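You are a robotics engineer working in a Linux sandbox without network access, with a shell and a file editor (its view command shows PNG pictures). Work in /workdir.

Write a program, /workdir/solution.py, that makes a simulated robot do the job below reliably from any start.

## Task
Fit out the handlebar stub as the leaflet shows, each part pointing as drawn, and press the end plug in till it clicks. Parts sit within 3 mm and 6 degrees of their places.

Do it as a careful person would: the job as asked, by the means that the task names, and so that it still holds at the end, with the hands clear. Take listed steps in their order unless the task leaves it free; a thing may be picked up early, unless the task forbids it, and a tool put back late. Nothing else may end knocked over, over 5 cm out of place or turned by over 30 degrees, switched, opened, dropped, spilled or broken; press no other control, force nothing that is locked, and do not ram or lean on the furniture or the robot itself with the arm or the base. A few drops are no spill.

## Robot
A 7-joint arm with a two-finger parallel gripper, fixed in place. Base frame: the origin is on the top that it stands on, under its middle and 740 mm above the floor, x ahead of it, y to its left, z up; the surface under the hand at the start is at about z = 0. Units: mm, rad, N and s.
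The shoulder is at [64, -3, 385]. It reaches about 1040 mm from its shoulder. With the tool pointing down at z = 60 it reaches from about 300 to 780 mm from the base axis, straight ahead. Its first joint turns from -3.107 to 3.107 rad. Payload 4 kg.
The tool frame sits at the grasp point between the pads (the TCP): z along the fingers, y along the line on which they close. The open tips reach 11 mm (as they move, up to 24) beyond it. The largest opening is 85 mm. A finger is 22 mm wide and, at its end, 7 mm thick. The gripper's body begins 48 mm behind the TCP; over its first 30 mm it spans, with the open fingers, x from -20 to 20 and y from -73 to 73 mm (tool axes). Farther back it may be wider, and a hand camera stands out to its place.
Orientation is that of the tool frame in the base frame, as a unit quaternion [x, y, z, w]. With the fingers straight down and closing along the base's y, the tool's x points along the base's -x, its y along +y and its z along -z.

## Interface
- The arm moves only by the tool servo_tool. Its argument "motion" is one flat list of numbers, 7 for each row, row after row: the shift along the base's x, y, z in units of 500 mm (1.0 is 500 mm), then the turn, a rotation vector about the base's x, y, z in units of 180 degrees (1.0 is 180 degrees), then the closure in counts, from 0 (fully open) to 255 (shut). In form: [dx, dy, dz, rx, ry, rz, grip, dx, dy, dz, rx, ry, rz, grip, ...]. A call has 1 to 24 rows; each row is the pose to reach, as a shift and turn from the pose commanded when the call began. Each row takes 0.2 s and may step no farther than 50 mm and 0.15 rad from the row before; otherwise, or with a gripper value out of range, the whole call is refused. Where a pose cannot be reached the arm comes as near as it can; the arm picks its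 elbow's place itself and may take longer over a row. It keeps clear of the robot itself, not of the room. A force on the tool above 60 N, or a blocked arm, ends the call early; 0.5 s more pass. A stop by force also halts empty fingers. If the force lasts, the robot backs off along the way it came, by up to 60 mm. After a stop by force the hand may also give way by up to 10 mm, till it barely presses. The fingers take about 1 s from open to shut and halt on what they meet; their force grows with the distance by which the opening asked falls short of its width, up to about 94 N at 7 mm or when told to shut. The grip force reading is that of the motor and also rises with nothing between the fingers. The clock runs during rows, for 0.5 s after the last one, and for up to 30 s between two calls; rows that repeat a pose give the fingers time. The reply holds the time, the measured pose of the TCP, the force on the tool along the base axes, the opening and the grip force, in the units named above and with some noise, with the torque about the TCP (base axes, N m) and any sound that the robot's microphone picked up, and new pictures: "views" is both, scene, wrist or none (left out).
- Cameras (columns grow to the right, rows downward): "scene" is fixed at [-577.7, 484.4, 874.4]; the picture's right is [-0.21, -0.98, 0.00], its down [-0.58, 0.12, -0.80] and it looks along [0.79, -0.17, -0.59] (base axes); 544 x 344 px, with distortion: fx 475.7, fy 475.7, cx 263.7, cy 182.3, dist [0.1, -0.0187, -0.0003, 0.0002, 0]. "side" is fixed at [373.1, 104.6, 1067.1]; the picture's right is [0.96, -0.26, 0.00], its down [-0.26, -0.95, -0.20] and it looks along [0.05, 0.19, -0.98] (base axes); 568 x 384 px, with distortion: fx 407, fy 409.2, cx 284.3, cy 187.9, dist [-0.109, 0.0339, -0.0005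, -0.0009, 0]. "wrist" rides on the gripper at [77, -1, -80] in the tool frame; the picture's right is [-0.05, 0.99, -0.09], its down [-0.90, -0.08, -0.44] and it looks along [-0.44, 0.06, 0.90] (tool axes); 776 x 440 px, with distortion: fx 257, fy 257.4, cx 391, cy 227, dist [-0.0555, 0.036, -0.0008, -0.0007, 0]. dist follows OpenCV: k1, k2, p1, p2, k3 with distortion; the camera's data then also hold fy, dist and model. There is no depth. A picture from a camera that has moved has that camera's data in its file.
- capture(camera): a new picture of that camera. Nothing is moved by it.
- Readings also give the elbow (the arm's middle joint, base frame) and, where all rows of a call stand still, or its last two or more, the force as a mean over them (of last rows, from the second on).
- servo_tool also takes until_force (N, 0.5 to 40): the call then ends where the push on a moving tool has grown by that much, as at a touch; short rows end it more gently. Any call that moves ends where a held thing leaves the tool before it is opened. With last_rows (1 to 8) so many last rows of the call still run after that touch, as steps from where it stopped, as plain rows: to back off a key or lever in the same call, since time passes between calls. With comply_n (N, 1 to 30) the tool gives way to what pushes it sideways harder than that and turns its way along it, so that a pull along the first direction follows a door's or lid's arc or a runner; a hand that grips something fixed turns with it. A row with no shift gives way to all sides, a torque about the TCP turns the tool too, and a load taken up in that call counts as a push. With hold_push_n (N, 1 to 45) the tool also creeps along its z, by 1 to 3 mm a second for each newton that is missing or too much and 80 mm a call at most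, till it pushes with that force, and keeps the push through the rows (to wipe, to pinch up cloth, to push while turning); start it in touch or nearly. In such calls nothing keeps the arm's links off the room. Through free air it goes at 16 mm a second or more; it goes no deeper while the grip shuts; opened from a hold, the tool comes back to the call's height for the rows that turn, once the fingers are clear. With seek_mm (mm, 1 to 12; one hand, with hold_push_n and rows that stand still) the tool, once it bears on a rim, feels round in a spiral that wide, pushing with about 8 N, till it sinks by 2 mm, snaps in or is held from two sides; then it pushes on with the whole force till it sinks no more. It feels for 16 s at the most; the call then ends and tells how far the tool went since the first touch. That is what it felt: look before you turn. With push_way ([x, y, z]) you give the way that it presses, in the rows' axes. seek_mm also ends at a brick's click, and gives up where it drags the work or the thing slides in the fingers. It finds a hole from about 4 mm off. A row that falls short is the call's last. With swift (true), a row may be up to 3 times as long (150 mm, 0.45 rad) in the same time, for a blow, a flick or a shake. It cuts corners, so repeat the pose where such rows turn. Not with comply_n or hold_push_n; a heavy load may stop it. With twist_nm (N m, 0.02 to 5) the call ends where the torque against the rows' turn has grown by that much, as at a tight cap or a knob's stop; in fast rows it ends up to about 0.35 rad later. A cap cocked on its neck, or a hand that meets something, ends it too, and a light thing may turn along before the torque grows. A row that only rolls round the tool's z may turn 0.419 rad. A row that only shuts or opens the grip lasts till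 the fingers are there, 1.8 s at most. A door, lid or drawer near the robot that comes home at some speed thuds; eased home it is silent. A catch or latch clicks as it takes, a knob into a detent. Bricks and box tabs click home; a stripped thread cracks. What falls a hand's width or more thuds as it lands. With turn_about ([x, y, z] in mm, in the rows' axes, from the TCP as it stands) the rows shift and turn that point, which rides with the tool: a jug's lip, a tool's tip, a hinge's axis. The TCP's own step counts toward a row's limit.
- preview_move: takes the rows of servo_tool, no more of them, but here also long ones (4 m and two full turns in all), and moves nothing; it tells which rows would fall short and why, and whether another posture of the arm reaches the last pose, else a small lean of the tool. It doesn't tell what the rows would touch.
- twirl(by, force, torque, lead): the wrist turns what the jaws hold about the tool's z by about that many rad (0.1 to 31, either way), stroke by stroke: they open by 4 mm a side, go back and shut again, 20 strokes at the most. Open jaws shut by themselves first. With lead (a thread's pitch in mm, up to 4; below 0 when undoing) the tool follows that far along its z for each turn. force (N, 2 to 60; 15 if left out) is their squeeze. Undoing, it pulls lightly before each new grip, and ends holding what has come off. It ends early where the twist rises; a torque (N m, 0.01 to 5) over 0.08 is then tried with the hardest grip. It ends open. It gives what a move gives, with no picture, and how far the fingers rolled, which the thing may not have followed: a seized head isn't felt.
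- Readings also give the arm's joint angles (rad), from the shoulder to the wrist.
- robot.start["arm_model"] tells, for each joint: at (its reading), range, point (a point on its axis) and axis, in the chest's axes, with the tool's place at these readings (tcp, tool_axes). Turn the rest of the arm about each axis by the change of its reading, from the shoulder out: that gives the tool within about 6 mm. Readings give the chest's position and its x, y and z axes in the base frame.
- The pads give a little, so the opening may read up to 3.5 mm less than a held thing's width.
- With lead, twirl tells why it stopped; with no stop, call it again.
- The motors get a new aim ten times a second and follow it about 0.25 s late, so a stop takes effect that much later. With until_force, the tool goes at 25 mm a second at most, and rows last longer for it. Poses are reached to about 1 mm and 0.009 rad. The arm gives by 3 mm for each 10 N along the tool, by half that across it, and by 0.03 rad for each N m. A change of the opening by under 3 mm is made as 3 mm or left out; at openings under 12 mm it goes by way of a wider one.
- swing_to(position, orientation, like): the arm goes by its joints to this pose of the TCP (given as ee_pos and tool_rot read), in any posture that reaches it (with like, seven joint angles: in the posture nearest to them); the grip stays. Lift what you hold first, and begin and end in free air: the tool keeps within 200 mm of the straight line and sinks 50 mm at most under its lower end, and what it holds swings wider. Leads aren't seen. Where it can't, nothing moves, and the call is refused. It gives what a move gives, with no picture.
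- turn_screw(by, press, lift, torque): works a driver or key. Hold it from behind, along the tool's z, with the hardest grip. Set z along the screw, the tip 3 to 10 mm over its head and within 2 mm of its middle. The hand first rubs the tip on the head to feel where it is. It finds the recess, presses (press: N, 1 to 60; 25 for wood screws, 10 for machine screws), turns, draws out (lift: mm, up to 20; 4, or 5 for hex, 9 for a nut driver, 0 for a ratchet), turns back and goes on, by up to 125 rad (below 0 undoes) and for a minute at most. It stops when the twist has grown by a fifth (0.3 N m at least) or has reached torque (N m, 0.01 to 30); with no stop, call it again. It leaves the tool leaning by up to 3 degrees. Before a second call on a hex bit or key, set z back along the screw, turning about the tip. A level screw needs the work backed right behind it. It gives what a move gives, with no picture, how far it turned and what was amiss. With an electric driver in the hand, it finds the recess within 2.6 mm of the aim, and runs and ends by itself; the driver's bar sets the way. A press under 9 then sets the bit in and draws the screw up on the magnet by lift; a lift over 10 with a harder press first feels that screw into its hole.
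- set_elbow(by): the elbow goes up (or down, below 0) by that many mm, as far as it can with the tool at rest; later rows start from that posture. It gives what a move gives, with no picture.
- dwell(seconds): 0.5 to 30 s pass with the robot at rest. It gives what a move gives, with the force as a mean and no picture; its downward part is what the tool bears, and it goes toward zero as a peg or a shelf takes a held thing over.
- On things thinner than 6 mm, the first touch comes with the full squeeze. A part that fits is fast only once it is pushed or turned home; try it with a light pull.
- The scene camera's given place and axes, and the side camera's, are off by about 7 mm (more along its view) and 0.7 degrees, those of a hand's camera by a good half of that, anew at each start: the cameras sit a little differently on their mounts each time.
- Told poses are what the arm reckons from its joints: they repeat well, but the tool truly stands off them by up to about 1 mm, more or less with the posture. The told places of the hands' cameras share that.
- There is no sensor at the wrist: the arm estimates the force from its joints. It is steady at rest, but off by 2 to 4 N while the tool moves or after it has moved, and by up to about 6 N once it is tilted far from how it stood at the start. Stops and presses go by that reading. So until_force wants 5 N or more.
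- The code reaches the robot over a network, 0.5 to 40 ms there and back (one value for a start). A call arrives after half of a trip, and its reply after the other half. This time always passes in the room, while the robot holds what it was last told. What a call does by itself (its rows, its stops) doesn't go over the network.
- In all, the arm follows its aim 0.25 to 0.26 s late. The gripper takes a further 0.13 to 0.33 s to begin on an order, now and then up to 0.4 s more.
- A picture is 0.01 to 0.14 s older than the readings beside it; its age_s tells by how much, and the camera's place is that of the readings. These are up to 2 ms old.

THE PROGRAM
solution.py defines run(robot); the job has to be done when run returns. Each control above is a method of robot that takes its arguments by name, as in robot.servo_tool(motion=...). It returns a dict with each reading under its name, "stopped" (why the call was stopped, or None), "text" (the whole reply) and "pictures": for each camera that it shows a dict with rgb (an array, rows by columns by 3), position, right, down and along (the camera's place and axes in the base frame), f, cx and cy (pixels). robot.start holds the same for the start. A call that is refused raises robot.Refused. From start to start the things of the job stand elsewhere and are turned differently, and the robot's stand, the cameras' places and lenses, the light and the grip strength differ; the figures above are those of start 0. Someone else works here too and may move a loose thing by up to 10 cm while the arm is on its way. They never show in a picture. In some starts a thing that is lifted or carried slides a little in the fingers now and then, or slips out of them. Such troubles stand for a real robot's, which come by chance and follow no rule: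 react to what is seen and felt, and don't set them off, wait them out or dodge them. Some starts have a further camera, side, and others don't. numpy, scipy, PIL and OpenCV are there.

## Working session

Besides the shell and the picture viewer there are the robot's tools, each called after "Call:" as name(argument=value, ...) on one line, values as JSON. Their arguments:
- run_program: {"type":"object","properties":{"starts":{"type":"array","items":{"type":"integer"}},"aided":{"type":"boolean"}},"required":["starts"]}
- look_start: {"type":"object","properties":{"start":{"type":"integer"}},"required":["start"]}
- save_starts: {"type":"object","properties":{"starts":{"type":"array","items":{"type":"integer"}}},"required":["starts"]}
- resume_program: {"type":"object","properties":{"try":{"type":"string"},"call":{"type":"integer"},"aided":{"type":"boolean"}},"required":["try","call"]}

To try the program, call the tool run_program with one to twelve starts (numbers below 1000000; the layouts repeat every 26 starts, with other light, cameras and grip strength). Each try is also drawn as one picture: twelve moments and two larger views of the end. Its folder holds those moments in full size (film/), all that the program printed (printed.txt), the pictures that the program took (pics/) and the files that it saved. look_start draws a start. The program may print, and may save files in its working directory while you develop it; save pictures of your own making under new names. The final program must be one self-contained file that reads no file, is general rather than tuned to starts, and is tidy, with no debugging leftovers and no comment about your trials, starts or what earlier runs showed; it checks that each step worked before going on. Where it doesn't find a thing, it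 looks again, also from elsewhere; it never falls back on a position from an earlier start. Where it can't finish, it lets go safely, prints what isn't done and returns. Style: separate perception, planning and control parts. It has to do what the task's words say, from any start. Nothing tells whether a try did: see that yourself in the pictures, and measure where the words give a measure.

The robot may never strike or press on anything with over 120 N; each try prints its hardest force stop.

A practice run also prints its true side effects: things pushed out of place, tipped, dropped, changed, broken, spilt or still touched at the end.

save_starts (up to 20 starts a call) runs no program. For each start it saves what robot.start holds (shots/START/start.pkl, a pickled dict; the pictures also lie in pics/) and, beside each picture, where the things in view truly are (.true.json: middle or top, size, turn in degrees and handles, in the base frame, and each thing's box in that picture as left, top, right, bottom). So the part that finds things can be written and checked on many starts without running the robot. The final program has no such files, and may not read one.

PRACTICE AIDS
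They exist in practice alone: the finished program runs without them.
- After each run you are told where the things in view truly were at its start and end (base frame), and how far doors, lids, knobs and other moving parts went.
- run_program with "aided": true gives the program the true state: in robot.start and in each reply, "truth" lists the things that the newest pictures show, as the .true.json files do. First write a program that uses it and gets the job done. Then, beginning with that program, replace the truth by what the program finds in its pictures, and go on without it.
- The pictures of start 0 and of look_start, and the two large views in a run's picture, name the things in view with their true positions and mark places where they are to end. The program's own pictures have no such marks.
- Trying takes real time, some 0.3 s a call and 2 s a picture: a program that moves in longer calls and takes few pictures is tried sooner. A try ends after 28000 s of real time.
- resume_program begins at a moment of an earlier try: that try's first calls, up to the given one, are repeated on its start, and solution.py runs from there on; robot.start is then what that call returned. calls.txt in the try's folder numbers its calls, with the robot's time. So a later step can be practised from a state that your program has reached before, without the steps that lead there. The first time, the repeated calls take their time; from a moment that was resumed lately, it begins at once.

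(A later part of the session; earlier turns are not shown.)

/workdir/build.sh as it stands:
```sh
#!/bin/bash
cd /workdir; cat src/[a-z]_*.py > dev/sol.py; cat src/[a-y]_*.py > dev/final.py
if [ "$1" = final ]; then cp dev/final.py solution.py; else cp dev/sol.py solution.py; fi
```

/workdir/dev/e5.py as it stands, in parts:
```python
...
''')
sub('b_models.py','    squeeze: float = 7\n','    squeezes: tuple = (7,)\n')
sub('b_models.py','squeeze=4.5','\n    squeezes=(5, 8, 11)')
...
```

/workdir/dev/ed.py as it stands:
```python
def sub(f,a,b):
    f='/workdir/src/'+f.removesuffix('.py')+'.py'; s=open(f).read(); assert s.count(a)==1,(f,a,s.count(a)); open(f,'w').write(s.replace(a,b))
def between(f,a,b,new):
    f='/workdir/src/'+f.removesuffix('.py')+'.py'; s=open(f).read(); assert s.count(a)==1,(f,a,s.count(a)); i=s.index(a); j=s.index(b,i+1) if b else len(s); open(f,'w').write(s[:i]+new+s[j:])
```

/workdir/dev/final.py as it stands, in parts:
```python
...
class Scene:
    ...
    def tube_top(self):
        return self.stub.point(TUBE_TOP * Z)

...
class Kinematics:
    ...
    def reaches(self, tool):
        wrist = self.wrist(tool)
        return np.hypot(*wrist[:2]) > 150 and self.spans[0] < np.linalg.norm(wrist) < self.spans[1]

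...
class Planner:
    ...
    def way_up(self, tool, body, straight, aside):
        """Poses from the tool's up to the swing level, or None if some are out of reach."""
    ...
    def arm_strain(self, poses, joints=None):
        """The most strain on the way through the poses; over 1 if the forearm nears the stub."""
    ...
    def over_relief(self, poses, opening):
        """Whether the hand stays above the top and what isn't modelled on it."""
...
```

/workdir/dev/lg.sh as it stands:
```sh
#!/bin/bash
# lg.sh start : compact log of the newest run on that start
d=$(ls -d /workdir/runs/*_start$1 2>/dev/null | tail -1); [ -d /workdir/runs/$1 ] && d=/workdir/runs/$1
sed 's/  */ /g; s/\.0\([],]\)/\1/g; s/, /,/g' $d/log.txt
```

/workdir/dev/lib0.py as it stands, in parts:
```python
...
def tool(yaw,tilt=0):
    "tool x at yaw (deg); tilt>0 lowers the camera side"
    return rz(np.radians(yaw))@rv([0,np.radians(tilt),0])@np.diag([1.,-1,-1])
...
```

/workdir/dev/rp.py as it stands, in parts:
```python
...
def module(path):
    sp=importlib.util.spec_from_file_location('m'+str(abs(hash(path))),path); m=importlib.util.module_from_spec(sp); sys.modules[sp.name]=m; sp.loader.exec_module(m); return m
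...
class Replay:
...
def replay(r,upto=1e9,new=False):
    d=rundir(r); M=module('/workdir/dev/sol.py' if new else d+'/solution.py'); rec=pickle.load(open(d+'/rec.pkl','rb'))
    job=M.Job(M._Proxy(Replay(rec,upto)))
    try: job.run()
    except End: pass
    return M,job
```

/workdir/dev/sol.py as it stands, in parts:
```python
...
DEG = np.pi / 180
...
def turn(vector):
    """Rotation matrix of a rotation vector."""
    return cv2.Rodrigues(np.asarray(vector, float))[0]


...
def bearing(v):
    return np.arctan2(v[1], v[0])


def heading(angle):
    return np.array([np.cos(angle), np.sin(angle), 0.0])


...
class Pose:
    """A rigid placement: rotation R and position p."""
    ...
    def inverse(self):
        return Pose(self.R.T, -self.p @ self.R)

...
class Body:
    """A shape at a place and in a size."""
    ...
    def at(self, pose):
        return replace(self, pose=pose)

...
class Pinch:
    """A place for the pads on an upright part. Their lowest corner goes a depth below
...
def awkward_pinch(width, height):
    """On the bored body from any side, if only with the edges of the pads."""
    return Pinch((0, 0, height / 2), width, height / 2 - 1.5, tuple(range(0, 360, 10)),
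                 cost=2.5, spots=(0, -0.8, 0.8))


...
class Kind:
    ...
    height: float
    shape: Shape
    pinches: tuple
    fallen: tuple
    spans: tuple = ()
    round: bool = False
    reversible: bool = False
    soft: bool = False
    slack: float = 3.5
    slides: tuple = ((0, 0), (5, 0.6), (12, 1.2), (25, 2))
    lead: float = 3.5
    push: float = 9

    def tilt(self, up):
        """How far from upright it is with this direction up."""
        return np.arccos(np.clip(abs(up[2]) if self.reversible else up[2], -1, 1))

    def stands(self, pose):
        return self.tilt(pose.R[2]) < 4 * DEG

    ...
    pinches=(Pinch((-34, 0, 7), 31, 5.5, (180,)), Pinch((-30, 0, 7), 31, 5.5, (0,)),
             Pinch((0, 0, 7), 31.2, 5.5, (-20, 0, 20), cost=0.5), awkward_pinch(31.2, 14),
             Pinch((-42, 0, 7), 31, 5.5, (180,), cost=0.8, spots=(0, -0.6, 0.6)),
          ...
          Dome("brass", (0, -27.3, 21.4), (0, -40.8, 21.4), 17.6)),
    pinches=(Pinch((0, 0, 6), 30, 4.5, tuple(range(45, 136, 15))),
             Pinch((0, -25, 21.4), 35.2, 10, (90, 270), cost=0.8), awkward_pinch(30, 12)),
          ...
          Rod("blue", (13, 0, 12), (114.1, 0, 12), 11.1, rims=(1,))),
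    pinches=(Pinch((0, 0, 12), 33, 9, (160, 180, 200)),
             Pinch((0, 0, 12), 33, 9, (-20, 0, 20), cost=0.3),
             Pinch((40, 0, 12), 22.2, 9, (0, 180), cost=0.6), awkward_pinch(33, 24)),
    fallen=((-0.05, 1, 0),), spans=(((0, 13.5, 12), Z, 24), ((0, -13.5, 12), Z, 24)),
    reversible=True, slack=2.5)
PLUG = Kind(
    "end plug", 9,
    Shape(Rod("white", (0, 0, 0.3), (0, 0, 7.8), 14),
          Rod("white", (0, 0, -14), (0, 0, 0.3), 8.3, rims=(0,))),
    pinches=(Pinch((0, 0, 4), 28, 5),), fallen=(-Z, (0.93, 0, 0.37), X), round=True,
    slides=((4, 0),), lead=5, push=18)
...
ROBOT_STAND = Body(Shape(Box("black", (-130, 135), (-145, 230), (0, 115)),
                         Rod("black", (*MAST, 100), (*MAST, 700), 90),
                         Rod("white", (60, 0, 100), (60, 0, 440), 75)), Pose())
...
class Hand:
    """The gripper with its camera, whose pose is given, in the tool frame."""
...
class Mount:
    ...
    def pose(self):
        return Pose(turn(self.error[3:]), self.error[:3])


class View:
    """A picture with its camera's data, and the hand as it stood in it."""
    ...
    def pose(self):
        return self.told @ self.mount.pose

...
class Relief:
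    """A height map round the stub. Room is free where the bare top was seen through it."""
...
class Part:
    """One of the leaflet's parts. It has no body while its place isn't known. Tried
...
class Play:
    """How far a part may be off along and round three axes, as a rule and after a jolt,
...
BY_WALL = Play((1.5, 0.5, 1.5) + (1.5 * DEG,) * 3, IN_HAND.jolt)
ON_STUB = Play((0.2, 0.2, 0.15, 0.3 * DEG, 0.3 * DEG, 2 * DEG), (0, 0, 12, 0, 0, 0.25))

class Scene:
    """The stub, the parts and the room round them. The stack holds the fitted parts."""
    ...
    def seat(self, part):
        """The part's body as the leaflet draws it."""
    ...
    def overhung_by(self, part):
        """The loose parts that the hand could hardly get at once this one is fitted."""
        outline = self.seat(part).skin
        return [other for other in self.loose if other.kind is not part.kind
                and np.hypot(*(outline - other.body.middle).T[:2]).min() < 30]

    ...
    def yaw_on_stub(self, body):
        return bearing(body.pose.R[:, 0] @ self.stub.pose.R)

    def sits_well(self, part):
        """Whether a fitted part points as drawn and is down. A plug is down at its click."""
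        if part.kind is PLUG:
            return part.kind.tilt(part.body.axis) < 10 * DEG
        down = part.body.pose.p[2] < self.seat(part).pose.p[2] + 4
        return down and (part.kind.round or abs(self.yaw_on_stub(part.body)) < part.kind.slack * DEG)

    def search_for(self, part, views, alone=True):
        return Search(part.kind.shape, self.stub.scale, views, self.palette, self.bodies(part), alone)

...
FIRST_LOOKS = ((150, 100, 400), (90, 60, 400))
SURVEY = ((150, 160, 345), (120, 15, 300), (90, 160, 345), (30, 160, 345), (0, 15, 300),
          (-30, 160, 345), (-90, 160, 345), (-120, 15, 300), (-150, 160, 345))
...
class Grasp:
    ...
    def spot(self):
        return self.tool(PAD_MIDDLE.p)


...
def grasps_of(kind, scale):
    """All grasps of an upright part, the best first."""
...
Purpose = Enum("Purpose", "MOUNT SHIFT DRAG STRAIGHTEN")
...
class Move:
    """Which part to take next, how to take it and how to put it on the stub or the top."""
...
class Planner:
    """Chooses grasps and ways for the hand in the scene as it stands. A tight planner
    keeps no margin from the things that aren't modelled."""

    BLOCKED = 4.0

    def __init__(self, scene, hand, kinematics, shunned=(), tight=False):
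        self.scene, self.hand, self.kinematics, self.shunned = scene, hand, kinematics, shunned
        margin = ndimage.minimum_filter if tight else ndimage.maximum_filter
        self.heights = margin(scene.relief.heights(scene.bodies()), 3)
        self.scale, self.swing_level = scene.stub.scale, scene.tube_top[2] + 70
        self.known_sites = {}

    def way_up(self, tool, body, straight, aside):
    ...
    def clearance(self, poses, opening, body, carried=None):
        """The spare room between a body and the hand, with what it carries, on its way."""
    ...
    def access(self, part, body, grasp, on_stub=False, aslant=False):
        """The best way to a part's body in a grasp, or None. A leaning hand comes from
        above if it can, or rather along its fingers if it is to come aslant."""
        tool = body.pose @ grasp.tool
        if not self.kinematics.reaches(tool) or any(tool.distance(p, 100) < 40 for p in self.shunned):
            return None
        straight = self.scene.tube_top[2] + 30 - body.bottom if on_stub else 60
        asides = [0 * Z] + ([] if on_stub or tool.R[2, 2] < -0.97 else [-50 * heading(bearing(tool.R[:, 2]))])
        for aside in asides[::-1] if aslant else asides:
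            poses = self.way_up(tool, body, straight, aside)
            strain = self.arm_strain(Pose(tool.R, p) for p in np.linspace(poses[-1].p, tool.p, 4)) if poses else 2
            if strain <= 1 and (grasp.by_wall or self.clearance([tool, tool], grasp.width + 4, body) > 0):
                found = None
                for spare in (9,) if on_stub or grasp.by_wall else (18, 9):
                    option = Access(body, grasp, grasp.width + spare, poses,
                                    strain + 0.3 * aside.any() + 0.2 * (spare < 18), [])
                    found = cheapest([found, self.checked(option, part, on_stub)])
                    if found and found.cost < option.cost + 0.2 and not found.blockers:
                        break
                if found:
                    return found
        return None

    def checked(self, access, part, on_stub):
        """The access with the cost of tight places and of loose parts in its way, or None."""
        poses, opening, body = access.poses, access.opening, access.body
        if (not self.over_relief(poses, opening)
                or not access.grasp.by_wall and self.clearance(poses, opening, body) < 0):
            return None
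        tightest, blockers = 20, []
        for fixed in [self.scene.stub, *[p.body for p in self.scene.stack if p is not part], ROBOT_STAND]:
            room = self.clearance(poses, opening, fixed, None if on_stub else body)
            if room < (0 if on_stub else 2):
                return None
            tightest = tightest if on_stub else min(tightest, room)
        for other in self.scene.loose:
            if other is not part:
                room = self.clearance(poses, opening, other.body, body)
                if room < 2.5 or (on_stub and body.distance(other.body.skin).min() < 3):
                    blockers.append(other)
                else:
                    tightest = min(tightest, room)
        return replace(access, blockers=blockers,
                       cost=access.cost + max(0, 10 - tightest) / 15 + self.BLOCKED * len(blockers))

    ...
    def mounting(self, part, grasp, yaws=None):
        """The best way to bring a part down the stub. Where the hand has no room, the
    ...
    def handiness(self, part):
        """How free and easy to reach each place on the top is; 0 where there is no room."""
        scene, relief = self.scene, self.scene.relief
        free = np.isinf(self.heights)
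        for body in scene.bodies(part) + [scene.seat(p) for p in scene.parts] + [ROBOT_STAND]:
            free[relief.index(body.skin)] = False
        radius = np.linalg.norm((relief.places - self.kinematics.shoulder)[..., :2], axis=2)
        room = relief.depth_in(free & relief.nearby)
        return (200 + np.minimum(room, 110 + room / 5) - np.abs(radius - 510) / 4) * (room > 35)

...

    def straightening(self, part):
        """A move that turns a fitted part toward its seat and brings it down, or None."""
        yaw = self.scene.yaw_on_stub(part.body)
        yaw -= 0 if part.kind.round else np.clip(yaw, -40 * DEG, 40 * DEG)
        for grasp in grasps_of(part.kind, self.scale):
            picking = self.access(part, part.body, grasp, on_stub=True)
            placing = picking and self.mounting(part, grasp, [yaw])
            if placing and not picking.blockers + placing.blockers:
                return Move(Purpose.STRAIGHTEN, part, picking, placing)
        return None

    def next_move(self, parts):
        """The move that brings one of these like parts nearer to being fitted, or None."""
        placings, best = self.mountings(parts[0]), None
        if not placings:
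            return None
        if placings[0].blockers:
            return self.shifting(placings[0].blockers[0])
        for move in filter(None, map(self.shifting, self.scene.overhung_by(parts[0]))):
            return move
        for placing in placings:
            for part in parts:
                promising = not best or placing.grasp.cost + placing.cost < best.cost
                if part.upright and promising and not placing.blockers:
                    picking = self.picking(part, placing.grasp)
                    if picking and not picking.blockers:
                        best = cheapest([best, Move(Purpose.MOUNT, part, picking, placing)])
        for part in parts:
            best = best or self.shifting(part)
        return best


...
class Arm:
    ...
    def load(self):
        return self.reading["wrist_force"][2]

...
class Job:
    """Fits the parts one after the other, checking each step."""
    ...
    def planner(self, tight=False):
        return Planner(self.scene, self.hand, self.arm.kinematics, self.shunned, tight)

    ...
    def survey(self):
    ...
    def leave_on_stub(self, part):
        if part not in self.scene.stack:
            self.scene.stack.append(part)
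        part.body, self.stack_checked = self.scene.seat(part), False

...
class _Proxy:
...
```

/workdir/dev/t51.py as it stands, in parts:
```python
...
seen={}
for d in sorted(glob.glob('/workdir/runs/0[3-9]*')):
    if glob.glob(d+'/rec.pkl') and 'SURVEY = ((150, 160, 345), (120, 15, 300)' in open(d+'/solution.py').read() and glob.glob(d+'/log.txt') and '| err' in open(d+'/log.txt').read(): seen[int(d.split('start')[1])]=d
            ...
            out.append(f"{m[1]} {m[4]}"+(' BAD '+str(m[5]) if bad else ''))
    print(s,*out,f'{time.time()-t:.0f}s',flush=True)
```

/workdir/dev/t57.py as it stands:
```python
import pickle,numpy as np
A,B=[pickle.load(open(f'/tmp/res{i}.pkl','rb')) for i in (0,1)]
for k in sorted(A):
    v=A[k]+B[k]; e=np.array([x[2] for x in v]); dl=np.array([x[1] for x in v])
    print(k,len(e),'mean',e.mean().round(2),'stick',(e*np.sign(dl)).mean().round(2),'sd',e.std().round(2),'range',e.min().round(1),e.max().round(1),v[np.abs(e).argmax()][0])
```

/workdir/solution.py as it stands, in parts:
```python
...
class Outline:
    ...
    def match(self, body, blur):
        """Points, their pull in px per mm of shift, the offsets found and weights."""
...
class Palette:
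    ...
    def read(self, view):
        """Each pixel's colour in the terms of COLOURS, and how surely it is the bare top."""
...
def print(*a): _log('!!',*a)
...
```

```bash
cd /workdir/dev; ls -la /tmp/ins*.pkl; pgrep -a python; [ -f /tmp/ins0.pkl ] && OMP_NUM_THREADS=1 python t56.py 0 && python t57.py
```

```text
-rw-r--r-- 1 agent agent 110038305 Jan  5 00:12 /tmp/ins0.pkl
-rw-r--r-- 1 agent agent 128253727 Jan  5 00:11 /tmp/ins1.pkl
('bar end', 'A') 48 mean -0.01 stick 0.09 sd 0.44 range -2.3 0.6 051_start28
('bar end', 'B') 48 mean -0.01 stick 0.05 sd 0.43 range -2.2 0.5 051_start28
('bar end', 'C') 48 mean 0.05 stick 0.14 sd 0.54 range -2.3 1.5 051_start28
('bar end', 'D') 48 mean 0.04 stick 0.0 sd 0.28 range -0.5 0.5 051_start26
('bell', 'A') 128 mean 0.41 stick 1.84 sd 1.93 range -2.8 3.5 051_start26
('bell', 'B') 128 mean 0.57 stick 0.28 sd 0.56 range -1.1 2.4 057_start33
('bell', 'C') 128 mean 0.32 stick 0.39 sd 0.62 range -1.3 2.1 057_start33
('bell', 'D') 128 mean 0.57 stick 0.28 sd 0.57 range -1.1 2.4 057_start33
('brake lever', 'A') 146 mean -0.17 stick 0.66 sd 0.79 range -1.6 2.5 051_start26
('brake lever', 'B') 146 mean -0.2 stick 0.1 sd 0.44 range -1.2 1.4 051_start26
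('brake lever', 'C') 146 mean -0.2 stick 0.19 sd 0.56 range -1.6 1.6 051_start26
('brake lever', 'D') 146 mean -0.2 stick 0.1 sd 0.45 range -1.2 1.6 051_start26
```

```bash
cd /workdir; dev/lg.sh 29 | awk '/#60 /{f=1} /#184 /{f=0} f' | grep -v "swing\|follow top" | cut -c1-150 | grep -v " 0\.[012] \(PIC\)\? *$"
```

```text
 #61 167s servo 3r [0,0,0] -> [716.3,215.9,21.2] F [0,2,0] w 34.3 32.6 
 #62 168s servo 3r [0,0,0] -> [716.3,215.9,21.2] F [1,2,-0] w 34.3 32.8 
 route (40,[77,81,118,174,259,263,264,264,264]) 0.0s
 #63 174s servo 24r [-79.1,11.8,85.2] -> [636.2,227,106.2] F [1,2,-4] w 34.3 32.5 
 #64 179s servo 24r [-68.3,9.7,151.9] -> [568.7,236.9,257.9] F [-0,2,-3] w 34.3 32.6 
 #65 184s servo 24r [-98.3,14,5.5] -> [470.2,250.7,263.8] F [0,1,-3] w 34.3 33.3 
 #66 189s servo 18r [-73.8,10.5,0] -> [396.6,261.4,263.7] F [2,1,-4] w 34.3 32.9 
 #67 189s servo 1r [0,0,-1.1] -> [396.7,261.8,262.1] F [0,1,-4] w 34.3 31.9 
 #68 190s servo 1r [0,0,0] -> [396.8,261.7,262.3] F [0,1,-4] w 34.3 32.5 PIC 
 follow hand gear shifter d [2.5,-0.4,2.2] rot [0.3,4.1,0.2] sup 0.38>0.62 | err [-0.2,0.1,0.5] yaw 0.1 tilt 4/4
 tube [0,0,0]
!! Step 1,gear shifter: it slid in the fingers.
 #69 192s servo 4r [0.3,0.3,48] -> [396.1,261.1,311] F [-1,2,-3] w 34.3 32.7 
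 #71 196s servo 6r [0,0,-48] -> [396,261.5,260.9] F [-2,1,-2] w 34.3 33.0 
 #72 196s servo 1r [0,0,0] -> [396.1,261.6,261] F [-2,0,-2] w 34.3 32.2 PIC 
 follow hand gear shifter d [0,-0,0.1] rot [-0,0,0] sup 0.62>0.63 | err [-0.7,0,1.3] yaw 0.0 tilt 0/1
 tube [0,0,0]
 #73 198s servo 2r [-0,-0,-17] -> [396.5,261.4,243.3] F [-2,1,-2] w 34.3 32.9 
 #74 199s servo 1r [0,0,0] -> [396.7,261.3,243.7] F [-2,1,-2] w 34.3 32.3 PIC 
 follow hand gear shifter d [0,0.1,0] rot [-0,0,-0] sup 0.62>0.62 | err [-1.1,-0.2,1] yaw 0.0 tilt 0/1
 tube [0,0,0]
 #75 200s servo 1r [-0,-0.1,-1] -> [396.7,261.3,243.4] F [-2,1,-2] w 34.3 32.5 
 rim 238.9 end [396.3,261.3,47.2]
 #76 203s servo 15r [0,0,-11.5] 9 -> [395.7,261.4,233.5] F [-5,1,4] w 34.3 33.2 
 #77 204s servo 1r [0,0,0] -> [395.7,261.4,233.3] F [-5,2,4] w 34.3 32.8 PIC 
 follow hand gear shifter d [-3.6,-0.2,-9] rot [0.2,-11,0.1] sup 0.36>0.65 | err [-1.4,-0.2,2] yaw -0.2 tilt 11/12
!! Step 1,gear shifter: it didn't go onto the tube.
 #78 207s servo 6r [-0.6,0.1,77.5] -> [395.4,261.5,308.8] F [0,1,-3] w 34.3 32.4 
 set_down [((-42,0,7),15,180,-0.6) open 51 n2 c0.00 at [731,210,-6] tilt 0]
 #84 237s servo 1r [0,0,0] -> [703.9,163.7,309.5] F [-2,1,-2] w 34.3 32.8 PIC 
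 follow hand gear shifter d [0.8,-0.2,2.6] rot [0.1,3,0.1] sup 0.41>0.61 | err [3.1,-2.8,0.6] yaw -0.2 tilt 3/2
 #85 240s servo 11r [-0.6,-0.8,-240.5] -> [703.5,162.9,69.3] F [-2,2,-4] w 34.3 33.4 
 #86 243s servo 12r [0,0,-47] 10 -> [703.9,162.8,22.4] F [-0,1,-2] w 34.3 33.3 
 #87 246s servo 10r [0,0,-4] 6 -> [704,162.9,22.2] F [-1,0,3] w 34.3 32.4 
 #88 248s servo 10r [-0.4,-0.1,-3.8] 6 -> [703.6,162.8,22.1] F [-1,0,-2] w 34.3 32.6 touch 
PLAN gear shifter stub [((-42,0,7),15,180,-0.6) open 51 n2 c1.70 at [731,210,-6] tilt 0] [((-42,0,7),15,180,-0.6) open 42 n2 c1.08 at [453,263,22] til
 #101 283s servo 3r [0,0,0] -> [703.1,161,21.1] F [-2,1,-1] w 34.3 32.1 
 #102 284s servo 3r [0,0,0] -> [703.1,161.1,21.1] F [-2,1,-1] w 34.3 40.5 
 route (56,[77,80,84,215,264,265,265,265,265]) 0.0s
 #103 290s servo 24r [-50.4,16.1,60.4] -> [652.6,177.9,80.9] F [-2,2,-2] w 34.3 40.3 
 #104 295s servo 24r [-49.5,16.2,93.4] -> [603.7,194.2,175.3] F [0,0,-6] w 34.3 40.1 
 #105 300s servo 24r [-41.4,13.6,84.3] -> [562,207.3,259.1] F [-2,2,-2] w 34.3 40.4 
 #106 306s servo 24r [-44.5,14.6,5.8] -> [516.6,221.9,265.3] F [-2,2,-4] w 34.3 40.1 
 #107 311s servo 24r [-44.5,14.6,0.1] -> [472.3,236.4,264.9] F [-0,1,-2] w 34.3 39.9 
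 #108 316s servo 24r [-44.5,14.6,0] -> [427.8,251.4,264.8] F [1,0,-2] w 34.3 40.5 
 #109 320s servo 17r [-31.5,10.3,0] -> [396.7,261.5,264.9] F [-1,1,-3] w 34.3 39.8 
 #110 321s servo 1r [0,0,-2.6] -> [397,261.4,262.4] F [-2,1,-3] w 34.3 40.0 
 #111 322s servo 1r [0,0,0] -> [396.8,261.5,262.4] F [-2,1,-3] w 34.3 40.4 PIC 
 follow hand gear shifter d [-0.1,0.3,-0.1] rot [-0,0,-0.1] sup 0.53>0.57 | err [-0.1,-0.2,0.7] yaw -0.4 tilt 0/0
 tube [0,0,0]
 #112 323s servo 2r [-0,-0.2,-17.4] -> [396.1,261.9,244.6] F [-2,1,-2] w 34.3 40.7 
 #113 324s servo 1r [0,0,0] -> [396.4,261.6,245] F [-2,1,-2] w 34.3 40.7 PIC 
 follow hand gear shifter d [0.1,-0.1,0.1] rot [-0,0.1,-0] sup 0.58>0.61 | err [-0.5,0.1,0.1] yaw 0.1 tilt 0/0
 tube [0,0,0]
 #114 325s servo 1r [-0,0.2,-1] -> [396.6,261.7,243.4] F [-1,1,-2] w 34.3 40.7 
 rim 240.1 end [396.5,261.4,48.4]
 #115 329s servo 15r [0,0,-11.5] 9 -> [395.8,262.1,234.8] F [-6,0,4] w 34.3 40.4 
 #116 329s servo 1r [0,0,0] -> [395.7,262,234.7] F [-6,0,4] w 34.3 40.6 PIC 
 follow hand gear shifter d [-1.9,-0.4,-8.2] rot [0.1,-8,0.2] sup 0.34>0.64 | err [-1.1,0.1,2.5] yaw -0.0 tilt 8/9
!! Step 1,gear shifter: it didn't go onto the tube.
 #117 332s servo 6r [-0.8,0.6,77.5] -> [395.8,262.4,310.3] F [0,2,-5] w 34.3 40.0 
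 set_down [((-42,0,7),15,180,-0.6) open 51 n2 c0.00 at [731,210,-6] tilt 0]
!! Step 1,gear shifter: it slipped out of the fingers.
 forget gear shifter
 locate bar end [677.5,34.9,-6.4] yaw -174.7 up [-0,0,1] 0.75 1.5s | err [-0.2,1.1,-0.6] yaw 0.3 tilt 0/1
 locate gear shifter [563.5,125.9,-6.4] yaw 155.8 up [-0,-0,1] 0.65 1.0s | err [0.6,2.2,-1] yaw -0.2 tilt 0/0
PLAN gear shifter stub [((-42,0,7),15,180,-0.6) open 51 n2 c1.70 at [564,126,-6] tilt 0] [((-42,0,7),15,180,-0.6) open 42 n2 c1.08 at [453,263,22] til
 #143 413s servo 3r [0,0,0] -> [615.1,103.1,21] F [-1,1,0] w 34.3 31.4 
 #144 414s servo 3r [0,0,0] -> [615.1,103.1,21] F [-2,1,1] w 34.3 40.6 
 route (37,[78,81,84,158,216,261,264,264,264,264,264]) 0.0s
 #145 419s servo 24r [-46.2,33.6,63.2] -> [569,136.8,83.8] F [-1,1,-3] w 34.3 40.5 
 #146 424s servo 24r [-42.6,30.8,76.9] -> [526.6,168,161.5] F [0,3,-5] w 34.3 40.7 
 #147 430s servo 24r [-38.5,27.9,101.6] -> [487.6,195,262.6] F [0,-1,-2] w 34.3 40.4 
 #148 435s servo 24r [-48.7,35.2,1.8] -> [438.9,230.6,264.2] F [0,0,-3] w 34.3 40.4 
 #149 440s servo 21r [-42.6,30.8,0] -> [396.8,261.7,264.3] F [-0,1,-4] w 34.3 40.0 
 #150 440s servo 1r [0,0,-1.9] -> [396.7,261.8,262.8] F [-1,2,-3] w 34.3 40.5 
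 #151 441s servo 1r [0,0,0] -> [396.8,261.8,263.1] F [-1,2,-3] w 34.3 40.2 PIC 
 follow hand gear shifter d [0.1,-0.1,0.2] rot [0,0.1,0] sup 0.56>0.58 | err [0.3,0.1,0.5] yaw 0.0 tilt 0/0
 tube [0,0,0]
 #152 443s servo 2r [0.6,0.1,-17.5] -> [397.1,261.7,244.8] F [-2,1,-3] w 34.3 40.9 
 #153 444s servo 1r [0,0,0] -> [397.2,261.7,245.3] F [-2,1,-3] w 34.3 40.5 PIC 
 follow hand gear shifter d [0,0,0] rot [0,0,0] sup 0.60>0.60 | err [-0.3,0,0.7] yaw 0.0 tilt 0/0
 tube [0,0,0]
 #154 445s servo 1r [-0,-0.1,-1] -> [397.1,261.4,243.8] F [-2,1,-3] w 34.3 40.8 
 rim 240.0 end [397.1,261.4,48.3]
 #155 448s servo 15r [0,0,-11.5] 9 -> [396.3,261.7,232.4] F [-4,-0,-2] w 34.3 39.9 
 #156 449s servo 1r [0,0,0] -> [396.3,261.7,232.5] F [-4,-1,-2] w 34.3 40.2 PIC 
 follow hand gear shifter d [-0.9,0.1,-4.3] rot [-0.2,-3.7,0.2] sup 0.37>0.63 | err [-0.9,0.1,2.2] yaw -0.1 tilt 4/5
 #157 451s servo 24r [0,0,-94.5] 12 -> [396.4,261.8,228.4] F [-2,1,-1] w 34.3 40.3 touch 
 #158 452s servo 24r [0.4,-0.2,-94.5] 12 -> [396.5,261.8,228.2] F [-1,1,-1] w 34.3 40.5 touch 
 #159 453s servo 1r [0,0,0] -> [396.5,261.8,228.2] F [-4,1,-0] w 34.3 39.5 PIC 
 follow hand gear shifter d [0.1,-0.2,0.1] rot [0,0.1,0] sup 0.59>0.62 | err [-0.7,0.1,1.9] yaw -0.1 tilt 4/4
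 #160 455s servo 4r [0.8,0,1.9] -> [397.2,261.6,230.3] F [-5,-0,-2] w 34.3 40.0 
 #161 456s servo 24r [0,0,-95.4] 12 -> [397.2,261.5,225.3] F [-2,0,-3] w 34.3 40.8 touch 
 #162 457s servo 24r [0.1,0.2,-94.9] 12 -> [397.2,261.5,224.8] F [-2,1,-4] w 34.3 40.2 touch 
 #163 458s servo 1r [0,0,0] -> [397.3,261.4,225] F [-4,1,-4] w 34.3 40.3 PIC 
 follow hand gear shifter d [0,-0.1,0] rot [0,0,0] sup 0.56>0.56 | err [-0.5,-0.3,1.3] yaw 0.2 tilt 2/2
 #164 460s servo 4r [1,-0.1,2.1] -> [398.1,261.4,226.8] F [-3,1,-4] w 34.3 40.1 
 #165 462s servo 24r [0,0,-95.8] 12 -> [397.9,261.7,203.6] F [-4,2,-1] w 34.3 40.5 touch 
 #166 464s servo 24r [0.2,-0.2,-93.7] 12 -> [398,261.5,187.4] F [-1,2,-4] w 34.3 40.3 touch 
 #167 465s servo 24r [0.1,-0,-93.3] 12 -> [398,261.7,184.6] F [-1,1,-3] w 34.3 40.7 touch 
 #168 467s servo 24r [0.1,-0.2,-94.1] 12 -> [398.2,261.5,178.9] F [-1,1,-5] w 34.3 41.0 touch 
 #169 468s servo 24r [-0,-0,-92.8] 12 -> [398.2,261.6,172.8] F [-1,2,-3] w 34.3 40.2 touch 
 #170 469s servo 24r [-0,-0.1,-94.1] 12 -> [397.9,261.3,166.8] F [-2,2,-4] w 34.3 40.4 touch 
 #171 471s servo 24r [0.2,0.1,-92.4] 12 -> [398.1,261.5,164.1] F [-1,2,-4] w 34.3 39.8 touch 
 #172 472s servo 24r [0.1,-0.1,-93.4] 12 -> [398.2,261.8,154] F [-0,1,-3] w 34.3 40.0 touch 
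 #173 473s servo 24r [-0,-0.3,-94.8] 12 -> [398.1,261.5,152.3] F [-1,1,-2] w 34.3 39.9 touch 
 #174 474s servo 24r [0.1,-0.1,-93.2] 12 -> [398.1,261.5,148.5] F [-1,1,-2] w 34.3 40.4 touch 
 #175 475s servo 1r [0,0,0] -> [398.2,261.4,148.4] F [-3,1,-1] w 34.3 40.2 PIC 
 follow hand gear shifter d [-0.1,0.1,-0.2] rot [-0,-0.1,-0] sup 0.51>0.52 | err [-0.3,-0.2,0.2] yaw 0.1 tilt 1/2
 #176 477s servo 4r [1,-0.1,1.8] -> [399.1,261.3,150.5] F [-4,-0,-2] w 34.3 40.1 
 #177 482s servo 24r [0,0,-93.6] 12 -> [399.1,261.3,57.4] F [-5,1,1] w 34.3 39.9 
 #178 483s servo 1r [0,0,-3.9] 12 -> [399,261.5,53.5] F [-4,0,-0] w 34.3 40.1 
```

```bash
cd /workdir; python - <<'E'
import glob,re,collections
R=collections.defaultdict(list)
for d in sorted(glob.glob('runs/0[2-5]*')):
    if not glob.glob(d+'/log.txt') or 'Job.run=' in open(d+'/solution.py').read(): continue
    cur=None; st=False
    for l in open(d+'/log.txt'):
        if l.startswith('STRAI'): st=True
        if l.startswith('PLAN'):
            m=re.match(r'PLAN (.*?) stub \[(\(\(.*?\)), (-?\d+), (-?\d+), (\S+)\).*? c(\S+) .*? c(\S+) ',l); cur=None
            if m and not st and 'grip' not in m[1]: cur=[]; R[m[1],m[2],m[3],m[5],round(float(m[6])+float(m[7]),0)].append(cur)
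            st=False
        if l.startswith('!!') and cur is not None and ('didn' in l or 'stuck' in l or "isn't in" in l): cur.append(1)
for k in sorted(R):
    if k[4]>=2 or any(R[k]): print(k,len(R[k]),sum(map(bool,R[k])))
E
```

```text
('bell', '((0, -25, 21.4)', '-15', '0', 2.0) 1 0
('bell', '((0, -25, 21.4)', '30', '0', 2.0) 11 0
('bell', '((0, 0, 6)', '-35', '0', 3.0) 1 0
('bell', '((0, 0, 6)', '-35', '0', 4.0) 3 0
('bell', '((0, 0, 6)', '-35', '0', 5.0) 1 0
('bell', '((0, 0, 6)', '40', '0', 2.0) 1 0
('bell', '((0, 0, 6)', '45', '0', 1.0) 13 1
('bell', '((0, 0, 6)', '45', '0', 2.0) 4 0
('bell', '((0, 0, 6)', '45', '0', 3.0) 2 0
('brake lever', '((53, 0, 90)', '20', '0', 4.0) 2 0
('end plug', '((0, 0, 4)', '0', '0', 0.0) 19 3
('gear shifter', '((-34, 0, 7)', '25', '0', 2.0) 1 0
('gear shifter', '((-34, 0, 7)', '35', '0', 2.0) 2 0
('gear shifter', '((-42, 0, 7)', '15', '-0.6', 2.0) 1 0
('gear shifter', '((-42, 0, 7)', '15', '-0.6', 3.0) 4 2
('gear shifter', '((-42, 0, 7)', '20', '0', 2.0) 3 0
('gear shifter', '((-42, 0, 7)', '20', '0', 4.0) 3 0
('gear shifter', '((0, 0, 7)', '40', '0', 2.0) 1 0
('gear shifter', '((0, 0, 7)', '45', '0', 2.0) 1 1
('gear shifter', '((0, 0, 7)', '45', '0', 3.0) 1 0
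('gear shifter', '((0, 0, 7.0)', '45', '-0.8', 4.0) 1 0
('lock ring', '((0, 0, 5)', '40', '0', 2.0) 1 0
('lock ring', '((0, 0, 5)', '45', '0', 1.0) 32 1
```

```bash
cd /workdir; python - <<'E'
import sys; sys.path.insert(0,'/workdir/dev')
from ed import *
sub('h_plan','''    """Chooses grasps and ways for the hand in the scene as it stands. A tight planner
    keeps no margin from the things that aren't modelled."""''','''    """Chooses grasps and ways for the hand in the scene as it stands. A tight planner
    keeps no margin from the things that aren't modelled, and would rather mount a part
    in an awkward grasp than clear another out of the way."""''')
sub('h_plan','''        self.known_sites = {}
''','''        self.clearing_cost, self.reserved, self.known_sites = self.BLOCKED if tight else 1.8, [], {}
''')
sub('h_plan','''        return replace(access, blockers=blockers,
                       cost=access.cost + max(0, 10 - tightest) / 15 + self.BLOCKED * len(blockers))''','''        clearing = len(blockers) * (self.clearing_cost if on_stub else self.BLOCKED)
        return replace(access, blockers=blockers, cost=access.cost + max(0, 10 - tightest) / 15 + clearing)''')
sub('h_plan','[scene.seat(p) for p in scene.parts] + [ROBOT_STAND]:','[*map(scene.seat, scene.parts), ROBOT_STAND, *self.reserved]:')
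between('h_plan','        if placings[0].blockers:','        for placing in placings:','''        if placings[0].blockers:
            self.reserved = [Body(self.hand.wrist, placings[0].poses[0])]
        for move in filter(None, map(self.shifting, placings[0].blockers + self.scene.overhung_by(parts[0]))):
            return move
''')
sub('h_plan','''        above if it can, or rather along its fingers if it is to come aslant."""''','''        above if it can or is to go along the tube, else along its fingers; aslant, it
        prefers that."""''')
sub('h_plan','''        asides = [0 * Z] + ([] if on_stub or tool.R[2, 2] < -0.97 else [-50 * heading(bearing(tool.R[:, 2]))])
''','''        asides = [0 * Z]
        if tool.R[2, 2] > -0.97 and (aslant or not on_stub):
            asides.append(-50 * heading(bearing(tool.R[:, 2])))
''')
between('h_plan','    def straightening(','    def next_move(','''    def straightening(self, part):
        """A move that turns a fitted part toward its seat and brings it down, or None.
        One that is down already is best taken far from the tube."""
        scene, down = self.scene, self.scene.is_down(part)
        yaw = scene.yaw_on_stub(part.body)
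        yaw -= 0 if part.kind.round else np.clip(yaw, -40 * DEG, 40 * DEG)
        turned = part.body.at(scene.seat(part).pose @ Pose(turn(Z * yaw)))
        for grasp in sorted(grasps_of(part.kind, self.scale),
                            key=lambda grasp: grasp.cost - down * np.hypot(*grasp.spot[:2]) / 10):
            picking = self.access(part, part.body, grasp, on_stub=True, aslant=down)
            if picking and all(self.clearance([picking.poses[0]] * 2, grasp.width, other.body) > -1
                               for other in scene.stack if other is not part):
                placing = (self.access(part, turned, grasp, on_stub=True, aslant=True) if down
                           else self.mounting(part, grasp, [yaw]))
                if placing and not picking.blockers + placing.blockers:
                    return Move(Purpose.STRAIGHTEN, part, picking, placing)
        return None

''')
between('f_scene','    def sits_well(','    def search_for','''    def is_down(self, part):
        """Whether a fitted part rests on the one below. A plug need only stand straight."""
        if part.kind is PLUG:
            return part.kind.tilt(part.body.axis) < 10 * DEG
        return part.body.pose.p[2] < self.seat(part).pose.p[2] + 4

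    def sits_well(self, part):
        askew = not part.kind.round and abs(self.yaw_on_stub(part.body)) > part.kind.slack * DEG
        return self.is_down(part) and not askew

''')
sub('f_scene','ON_STUB = Play((0.2, 0.2, 0.15, 0.3 * DEG, 0.3 * DEG, 2 * DEG), (0, 0, 12, 0, 0, 0.25))','''ON_STUB = Play((0.2, 0.2, 0.15, 0.3 * DEG, 0.3 * DEG, 6 * DEG), (0, 0, 12, 0, 0, 0.25),
               (3, 3, 2, 2, 1.2, 0.8))''')
sub('b_models','slack: float = 3.5','slack: float = 3')
sub('b_models','slack=2.5','slack=2.2')
sub('b_models','(160, 180, 200)','(165, 195)')
sub('b_models','33, 9, (-20, 0, 20), cost=0.3','33, 9, (-15, 15), cost=0.3')
sub('b_models','5.5, (-20, 0, 20), cost=0.5','5.5, (-15, 0, 15), cost=0.5')
sub('b_models','''(0, 180), cost=0.6), awkward_pinch(33, 24)),''','''(0, 180), cost=0.6),
             Pinch((80, 0, 12), 22.2, 9, (0, 180), cost=3.5), awkward_pinch(33, 24)),''')
sub('b_models','pinches=(Pinch((0, 0, 6), 30, 4.5, tuple(range(45, 136, 15))),','pinches=(Pinch((0, 0, 6), 30, 4.5, (75, 105, 45, 135)),\n             Pinch((0, 0, 6), 30, 4.5, (90, 60, 120), cost=0.2),')
E
./build.sh; cat > dev/t58.py <<'E'
"""straightening plans for a full stack, on the surveyed scenes"""
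from rp import *
import time
seen={}
for d in sorted(glob.glob('/workdir/runs/0[3-9]*')):
    if glob.glob(d+'/rec.pkl') and 'SURVEY = ((150, 160, 345), (120, 15, 300)' in open(d+'/solution.py').read() and glob.glob(d+'/log.txt'): seen[int(d.split('start')[1])%26]=d
k,n=map(int,sys.argv[1:3])
for s,d in sorted(seen.items())[k::n]:
    M=module('/workdir/dev/sol.py'); rec=pickle.load(open(d+'/rec.pkl','rb'))[:60]
    job=M.Job(M._Proxy(Replay(rec,60))); job.survey(); sc=job.scene; out=[]; t=time.time()
    m=job.planner().next_move(sc.due); out.append(f'{m.purpose.name} {m.part.kind.name} {m.cost:.1f} |' if m else 'NONE |')
    for p in sc.parts: job.leave_on_stub(p)
    for p in sc.stack:
        if not p.kind.round:
            b=p.body; out.append(p.kind.name.split()[-1])
            for a in (-7,7):
                p.body=b.at(b.pose@M.Pose(M.turn(M.Z*a*M.DEG))); m=job.planner().straightening(p)
                f=m and m.picking.grasp.family; out.append(f"{f[0].centre[:2]}{f[1]}/{f[2]}".replace(' ','') if m else 'NONE')
            p.body=b
    print(s,*out,f'{time.time()-t:.0f}s',flush=True)
E
cd dev; (OMP_NUM_THREADS=1 timeout 570 python t58.py 0 2 > /tmp/a.txt 2>&1 &) ; OMP_NUM_THREADS=1 timeout 570 python t58.py 1 2 > /tmp/b.txt 2>&1; while pgrep -f t58.py >/dev/null; do sleep 2; done; cat /tmp/a.txt /tmp/b.txt
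```

```text
0 MOUNT gear shifter 0.7 | shifter (-42,0)20/180 (-42,0)20/180 lever NONE NONE bell NONE NONE end (80,0)0/180 (80,0)0/180 55s
2 MOUNT gear shifter 3.0 | shifter NONE NONE lever NONE NONE bell (0,-25)30/270 (0,-25)30/270 end (80,0)0/180 (80,0)0/180 56s
4 DRAG brake lever 0.1 | shifter (-42,0)20/180 (-42,0)20/180 lever NONE NONE bell (0,-25)30/270 (0,-25)30/270 end (80,0)0/180 (80,0)0/180 41s
6 MOUNT gear shifter 0.7 | shifter (-42,0)15/180 (-42,0)15/180 lever NONE NONE bell NONE NONE end (80,0)0/180 (80,0)0/180 57s
8 DRAG rubber grip 0.2 | shifter (-42,0)15/180 (-42,0)15/180 lever NONE NONE bell (0,-25)30/270 (0,-25)30/270 end (80,0)0/180 (80,0)0/180 41s
10 MOUNT gear shifter 2.8 | shifter NONE NONE lever NONE NONE bell NONE NONE end (80,0)0/180 (80,0)0/180 83s
12 MOUNT gear shifter 1.1 | shifter (-42,0)15/180 (-42,0)15/180 lever NONE NONE bell NONE NONE end (80,0)0/180 (80,0)0/180 53s
1 DRAG gear shifter 0.2 | shifter (-42,0)15/180 (-42,0)15/180 lever NONE NONE bell NONE NONE end (80,0)0/180 (80,0)0/180 58s
3 DRAG rubber grip 0.5 | shifter NONE NONE lever NONE NONE bell (0,-25)30/270 (0,-25)30/270 end (80,0)0/180 (80,0)0/180 73s
5 MOUNT gear shifter 0.7 | shifter (-42,0)15/180 NONE lever NONE NONE bell (0,-25)30/270 (0,-25)30/270 end (80,0)0/180 (80,0)0/180 40s
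7 MOUNT gear shifter 1.9 | shifter NONE NONE lever NONE NONE bell NONE NONE end (80,0)0/180 (80,0)0/180 73s
9 DRAG rubber grip 0.7 | shifter (-42,0)20/180 (-42,0)20/180 lever NONE NONE bell NONE NONE end (80,0)0/180 (80,0)0/180 70s
11 MOUNT gear shifter 2.3 | shifter NONE NONE lever NONE NONE bell NONE NONE end (80,0)0/180 (80,0)0/180 76s
```

```bash
cd /workdir/dev; cat > t59.py <<'E'
"""cache surveyed jobs per layout"""
from rp import *
seen={}
for d in sorted(glob.glob('/workdir/runs/0[3-9]*')):
    if glob.glob(d+'/rec.pkl') and 'SURVEY = ((150, 160, 345), (120, 15, 300)' in open(d+'/solution.py').read() and glob.glob(d+'/log.txt'): seen[int(d.split('start')[1])%26]=d
k,n=map(int,sys.argv[1:3])
for s,d in sorted(seen.items())[k::n]:
    if glob.glob(f'/tmp/sc{s}.pkl'): continue
    M=module('/workdir/dev/sol.py'); rec=pickle.load(open(d+'/rec.pkl','rb'))[:60]
    job=M.Job(M._Proxy(Replay(rec,60))); job.survey(); sc=job.scene
    P=lambda b:(b.pose.R,b.pose.p,b.scale); v=job.arm; v=M.View(v.reading['pictures']['wrist'],v.mount); c=job.arm.pose.inverse()@v.pose
    pickle.dump(dict(start=dict(rec[0][2],pictures={}),stub=P(sc.stub),parts=[P(p.body) for p in sc.parts],foot=sc.relief.places[90,90],free=sc.relief.free,cam=(c.R,c.p)),open(f'/tmp/sc{s}.pkl','wb'))
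E
cat >> rp.py <<'E'
def cached(M,s):
    D=pickle.load(open(f'/tmp/sc{s}.pkl','rb')); job=M.Job(type('R',(),{'start':D['start']})); B=lambda sh,a:M.Body(sh,M.Pose(*a[:2]),a[2])
    sc=job.scene=M.Scene.__new__(M.Scene); sc.stub=B(M.STUB,D['stub']); sc.parts=[M.Part(k,B(k.shape,a)) for k,a in zip(M.LEAFLET_ORDER,D['parts'])]; sc.stack=[]; sc.lost_at=[]
    sc.relief=M.Relief(D['foot']); sc.relief.free=D['free']; job.hand=M.Hand(M.Pose(*D['cam'])); return job
E
(OMP_NUM_THREADS=1 python t59.py 0 2 > /tmp/a.txt 2>&1 & ) ; OMP_NUM_THREADS=1 timeout 500 python t59.py 1 2; sleep 45; ls /tmp/sc*.pkl | wc -l; cat /tmp/a.txt
```

```text
23
```

```bash
cd /workdir/dev; cat > t54.py <<'E'
from rp import *
M=module('/workdir/dev/final.py'); job=cached(M,int(sys.argv[1])); sc=job.scene
for p in sc.parts[:int(sys.argv[2])]: job.leave_on_stub(p)
P=job.planner(); part=sc.stack[int(sys.argv[3])]; print(P.scale)
for g in M.grasps_of(part.kind,P.scale):
    f=g.family
    if not eval(sys.argv[4]): continue
    tool=part.body.pose@g.tool
    if not P.kinematics.reaches(tool): print(g.family[1:],'reach'); continue
    poses=P.way_up(tool,part.body,sc.tube_top[2]+30-part.body.bottom,-50*M.heading(M.bearing(tool.R[:,2])))
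    if not poses: print(g.family[1:],'noway'); continue
    st=P.arm_strain(M.Pose(tool.R,p) for p in np.linspace(poses[-1].p,tool.p,4))
    print(f[0].centre,g.family[1:],'strain',round(st,2),'own',round(P.clearance([tool]*2,g.width+4,part.body),1),round(P.clearance(poses,g.width+9,part.body),1),'relief',P.over_relief(poses,g.width+9),[round(P.clearance(poses,g.width+9,b)) for b in [sc.stub,M.ROBOT_STAND]+[p.body for p in sc.parts if p is not part]],[round(P.clearance([tool]*2,g.width,p.body)) for p in sc.stack if p is not part])
E
python t54.py 6 8 2 "f[0].centre[1] and f[2]==270 and f[1]>20"; python t54.py 0 8 2 "f[0].centre[1] and f[2]==270 and f[1]>20";  python t54.py 0 6 1 "f[0].centre[0] and f[1]%10==0"; python t54.py 7 6 0 "f[0].centre[0]==-42 and f[1]%10==0 and f[3]==0"
```

```text
1.0550083180029481
(0, -25, 21.4) (25, 270, 0) strain 0 own -0.1 2.4 relief True [0, 20, 20, 14, 9, 1, -5, -5, 9] [20, 16, 5, 1, -5, -5, 9]
(0, -25, 21.4) (30, 270, 0) strain 0 own -0.1 2.4 relief True [9, 20, 20, 15, 9, 8, 4, 3, 17] [20, 17, 5, 6, 4, 3, 17]
(0, -25, 21.4) (35, 270, 0) strain 0 own -0.1 2.4 relief True [14, 20, 20, 14, 9, 9, 12, 11, 20] [20, 16, 5, 5, 12, 11, 20]
(0, -25, 21.4) (40, 270, 0) strain 0 own -0.1 2.4 relief True [13, 20, 20, 13, 9, 9, 20, 20, 20] [20, 16, 5, 5, 20, 20, 20]
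(0, -25, 21.4) (45, 270, 0) strain 0 own -0.1 2.4 relief True [13, 20, 20, 13, 10, 9, 20, 20, 20] [20, 15, 5, 5, 20, 20, 20]
0.946761019465309
(0, -25, 21.4) (25, 270, 0) strain 0 own -0.1 2.4 relief True [-1, 20, 20, 12, 8, 9, 3, -5, 2] [20, 14, 4, 5, 3, -5, 2]
(0, -25, 21.4) (30, 270, 0) strain 0 own -0.1 2.4 relief True [7, 20, 20, 11, 8, 8, 8, 2, 10] [20, 13, 4, 4, 8, 2, 10]
(0, -25, 21.4) (35, 270, 0) strain 0 own -0.1 2.4 relief True [12, 20, 20, 10, 8, 8, 14, 10, 17] [20, 12, 4, 4, 14, 10, 17]
(0, -25, 21.4) (40, 270, 0) strain 0 own -0.1 2.4 relief True [11, 20, 20, 10, 9, 8, 20, 19, 20] [20, 12, 4, 4, 20, 19, 20]
(0, -25, 21.4) (45, 270, 0) strain 0 own -0.1 2.4 relief True [11, 20, 20, 10, 9, 7, 20, 20, 20] [20, 12, 5, 4, 20, 20, 20]
0.946761019465309
(53, 0, 90) (-10, 180, 0) strain 0 own 0.8 3.3 relief True [20, 20, 20, 20, 20, 20, 20, 20, 20] [20, 20, 20, 20, 20]
(53, 0, 90) (-20, 180, 0) strain 0.04 own 0.8 3.3 relief True [20, 20, 20, 20, 20, 20, 20, 20, 20] [20, 20, 20, 20, 20]
(53, 0, 90) (0, 180, 0) strain 0 own 0.8 2.4 relief True [-7, 20, 20, 20, 20, -5, -6, 20, 20] [20, 20, 20, 15, 14]
(53, 0, 90) (10, 180, 0) strain 0 own 0.8 3.3 relief True [-6, 20, 20, 20, 20, -4, -4, 20, 20] [20, 20, 20, 7, 5]
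(53, 0, 90) (-30, 180, 0) strain 1.62 own 0.8 3.3 relief True [20, 20, 20, 20, 20, 20, 20, 20, 20] [20, 20, 20, 20, 20]
(53, 0, 90) (20, 180, 0) strain 0 own 0.8 3.3 relief True [-14, 20, 20, 20, 20, -4, -7, 20, 20] [20, 20, 20, -1, -3]
(53, 0, 90) (30, 180, 0) strain 0 own 0.8 3.3 relief True [-16, 20, 20, 20, 20, -7, -8, 20, 20] [20, 20, 20, -6, -8]
(53, 0, 90) (0, 0, 0) strain 0 own 0.8 2.4 relief True [-7, 20, 20, 20, 20, -5, -6, 20, 20] [20, 20, 20, 15, 14]
(-40, 180, 0) noway
(53, 0, 90) (40, 180, 0) strain 0 own 0.8 3.3 relief True [-20, 20, 20, 20, 20, -8, -13, 20, 20] [20, 20, 20, -8, -13]
(53, 0, 90) (10, 0, 0) strain 0 own 0.8 3.3 relief True [20, 20, 20, 20, 20, 20, 20, 20, 20] [20, 20, 20, 20, 20]
(53, 0, 90) (-10, 0, 0) strain 0 own 0.8 3.3 relief True [-6, 20, 20, 20, 20, -4, -4, 20, 20] [20, 20, 20, 7, 5]
(-50, 180, 0) noway
(53, 0, 90) (20, 0, 0) strain 0 own 0.8 3.3 relief True [20, 20, 20, 20, 20, 20, 20, 20, 20] [20, 20, 20, 20, 20]
(53, 0, 90) (-20, 0, 0) strain 0 own 0.8 3.3 relief True [-14, 20, 20, 20, 20, -4, -7, 20, 20] [20, 20, 20, -1, -3]
(53, 0, 90) (30, 0, 0) strain 1.62 own 0.8 3.3 relief True [20, 20, 20, 20, 20, 20, 20, 20, 20] [20, 20, 20, 20, 20]
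(40, 0, 0) noway
(53, 0, 90) (-30, 0, 0) strain 0 own 0.8 3.3 relief True [-16, 20, 20, 20, 20, -7, -8, 20, 20] [20, 20, 20, -6, -8]
(53, 0, 90) (-40, 0, 0) strain 0.49 own 0.8 3.3 relief True [-20, 20, 20, 20, 20, -8, -12, 20, 20] [20, 20, 20, -8, -12]
(53, 0, 90) (-50, 0, 0) strain 0.94 own 0.8 3.3 relief True [-16, 20, 20, 20, 20, -12, -16, 20, 20] [20, 20, 20, -12, -16]
1.02496655227193
(-42, 0, 7) (0, 180, 0) strain 0 own 1.5 -3.3 relief True [-16, 20, 9, 2, 9, -18, -18, 20, 20] [13, 2, 10, -18, -18]
(10, 180, 0) noway
(-42, 0, 7) (-10, 180, 0) strain 0.36 own 1.5 4.0 relief True [-43, 20, -4, -8, 3, -37, -42, 20, 20] [10, -5, 3, -37, -42]
(20, 180, 0) reach
(-42, 0, 7) (-20, 180, 0) strain 0.46 own 1.5 4.0 relief True [-43, 20, -16, -9, 1, -39, -42, 20, 20] [-6, -8, -1, -39, -41]
(30, 180, 0) reach
(40, 180, 0) reach
(-42, 0, 7) (-30, 180, 0) strain 0.52 own 1.5 4.0 relief True [-30, 20, -16, -9, -2, -33, -29, 20, 20] [-16, -8, -5, -33, -29]
(-42, 0, 7) (-40, 180, 0) strain 0.54 own 1.5 4.0 relief True [-18, 20, -35, -9, -5, -20, -10, 20, 20] [-35, -9, -7, -20, -9]
(-42, 0, 7) (-50, 180, 0) strain 0.55 own 1.5 4.0 relief True [-17, 20, -38, -9, -11, -17, -17, 20, 20] [-38, -9, -11, -17, -17]
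```

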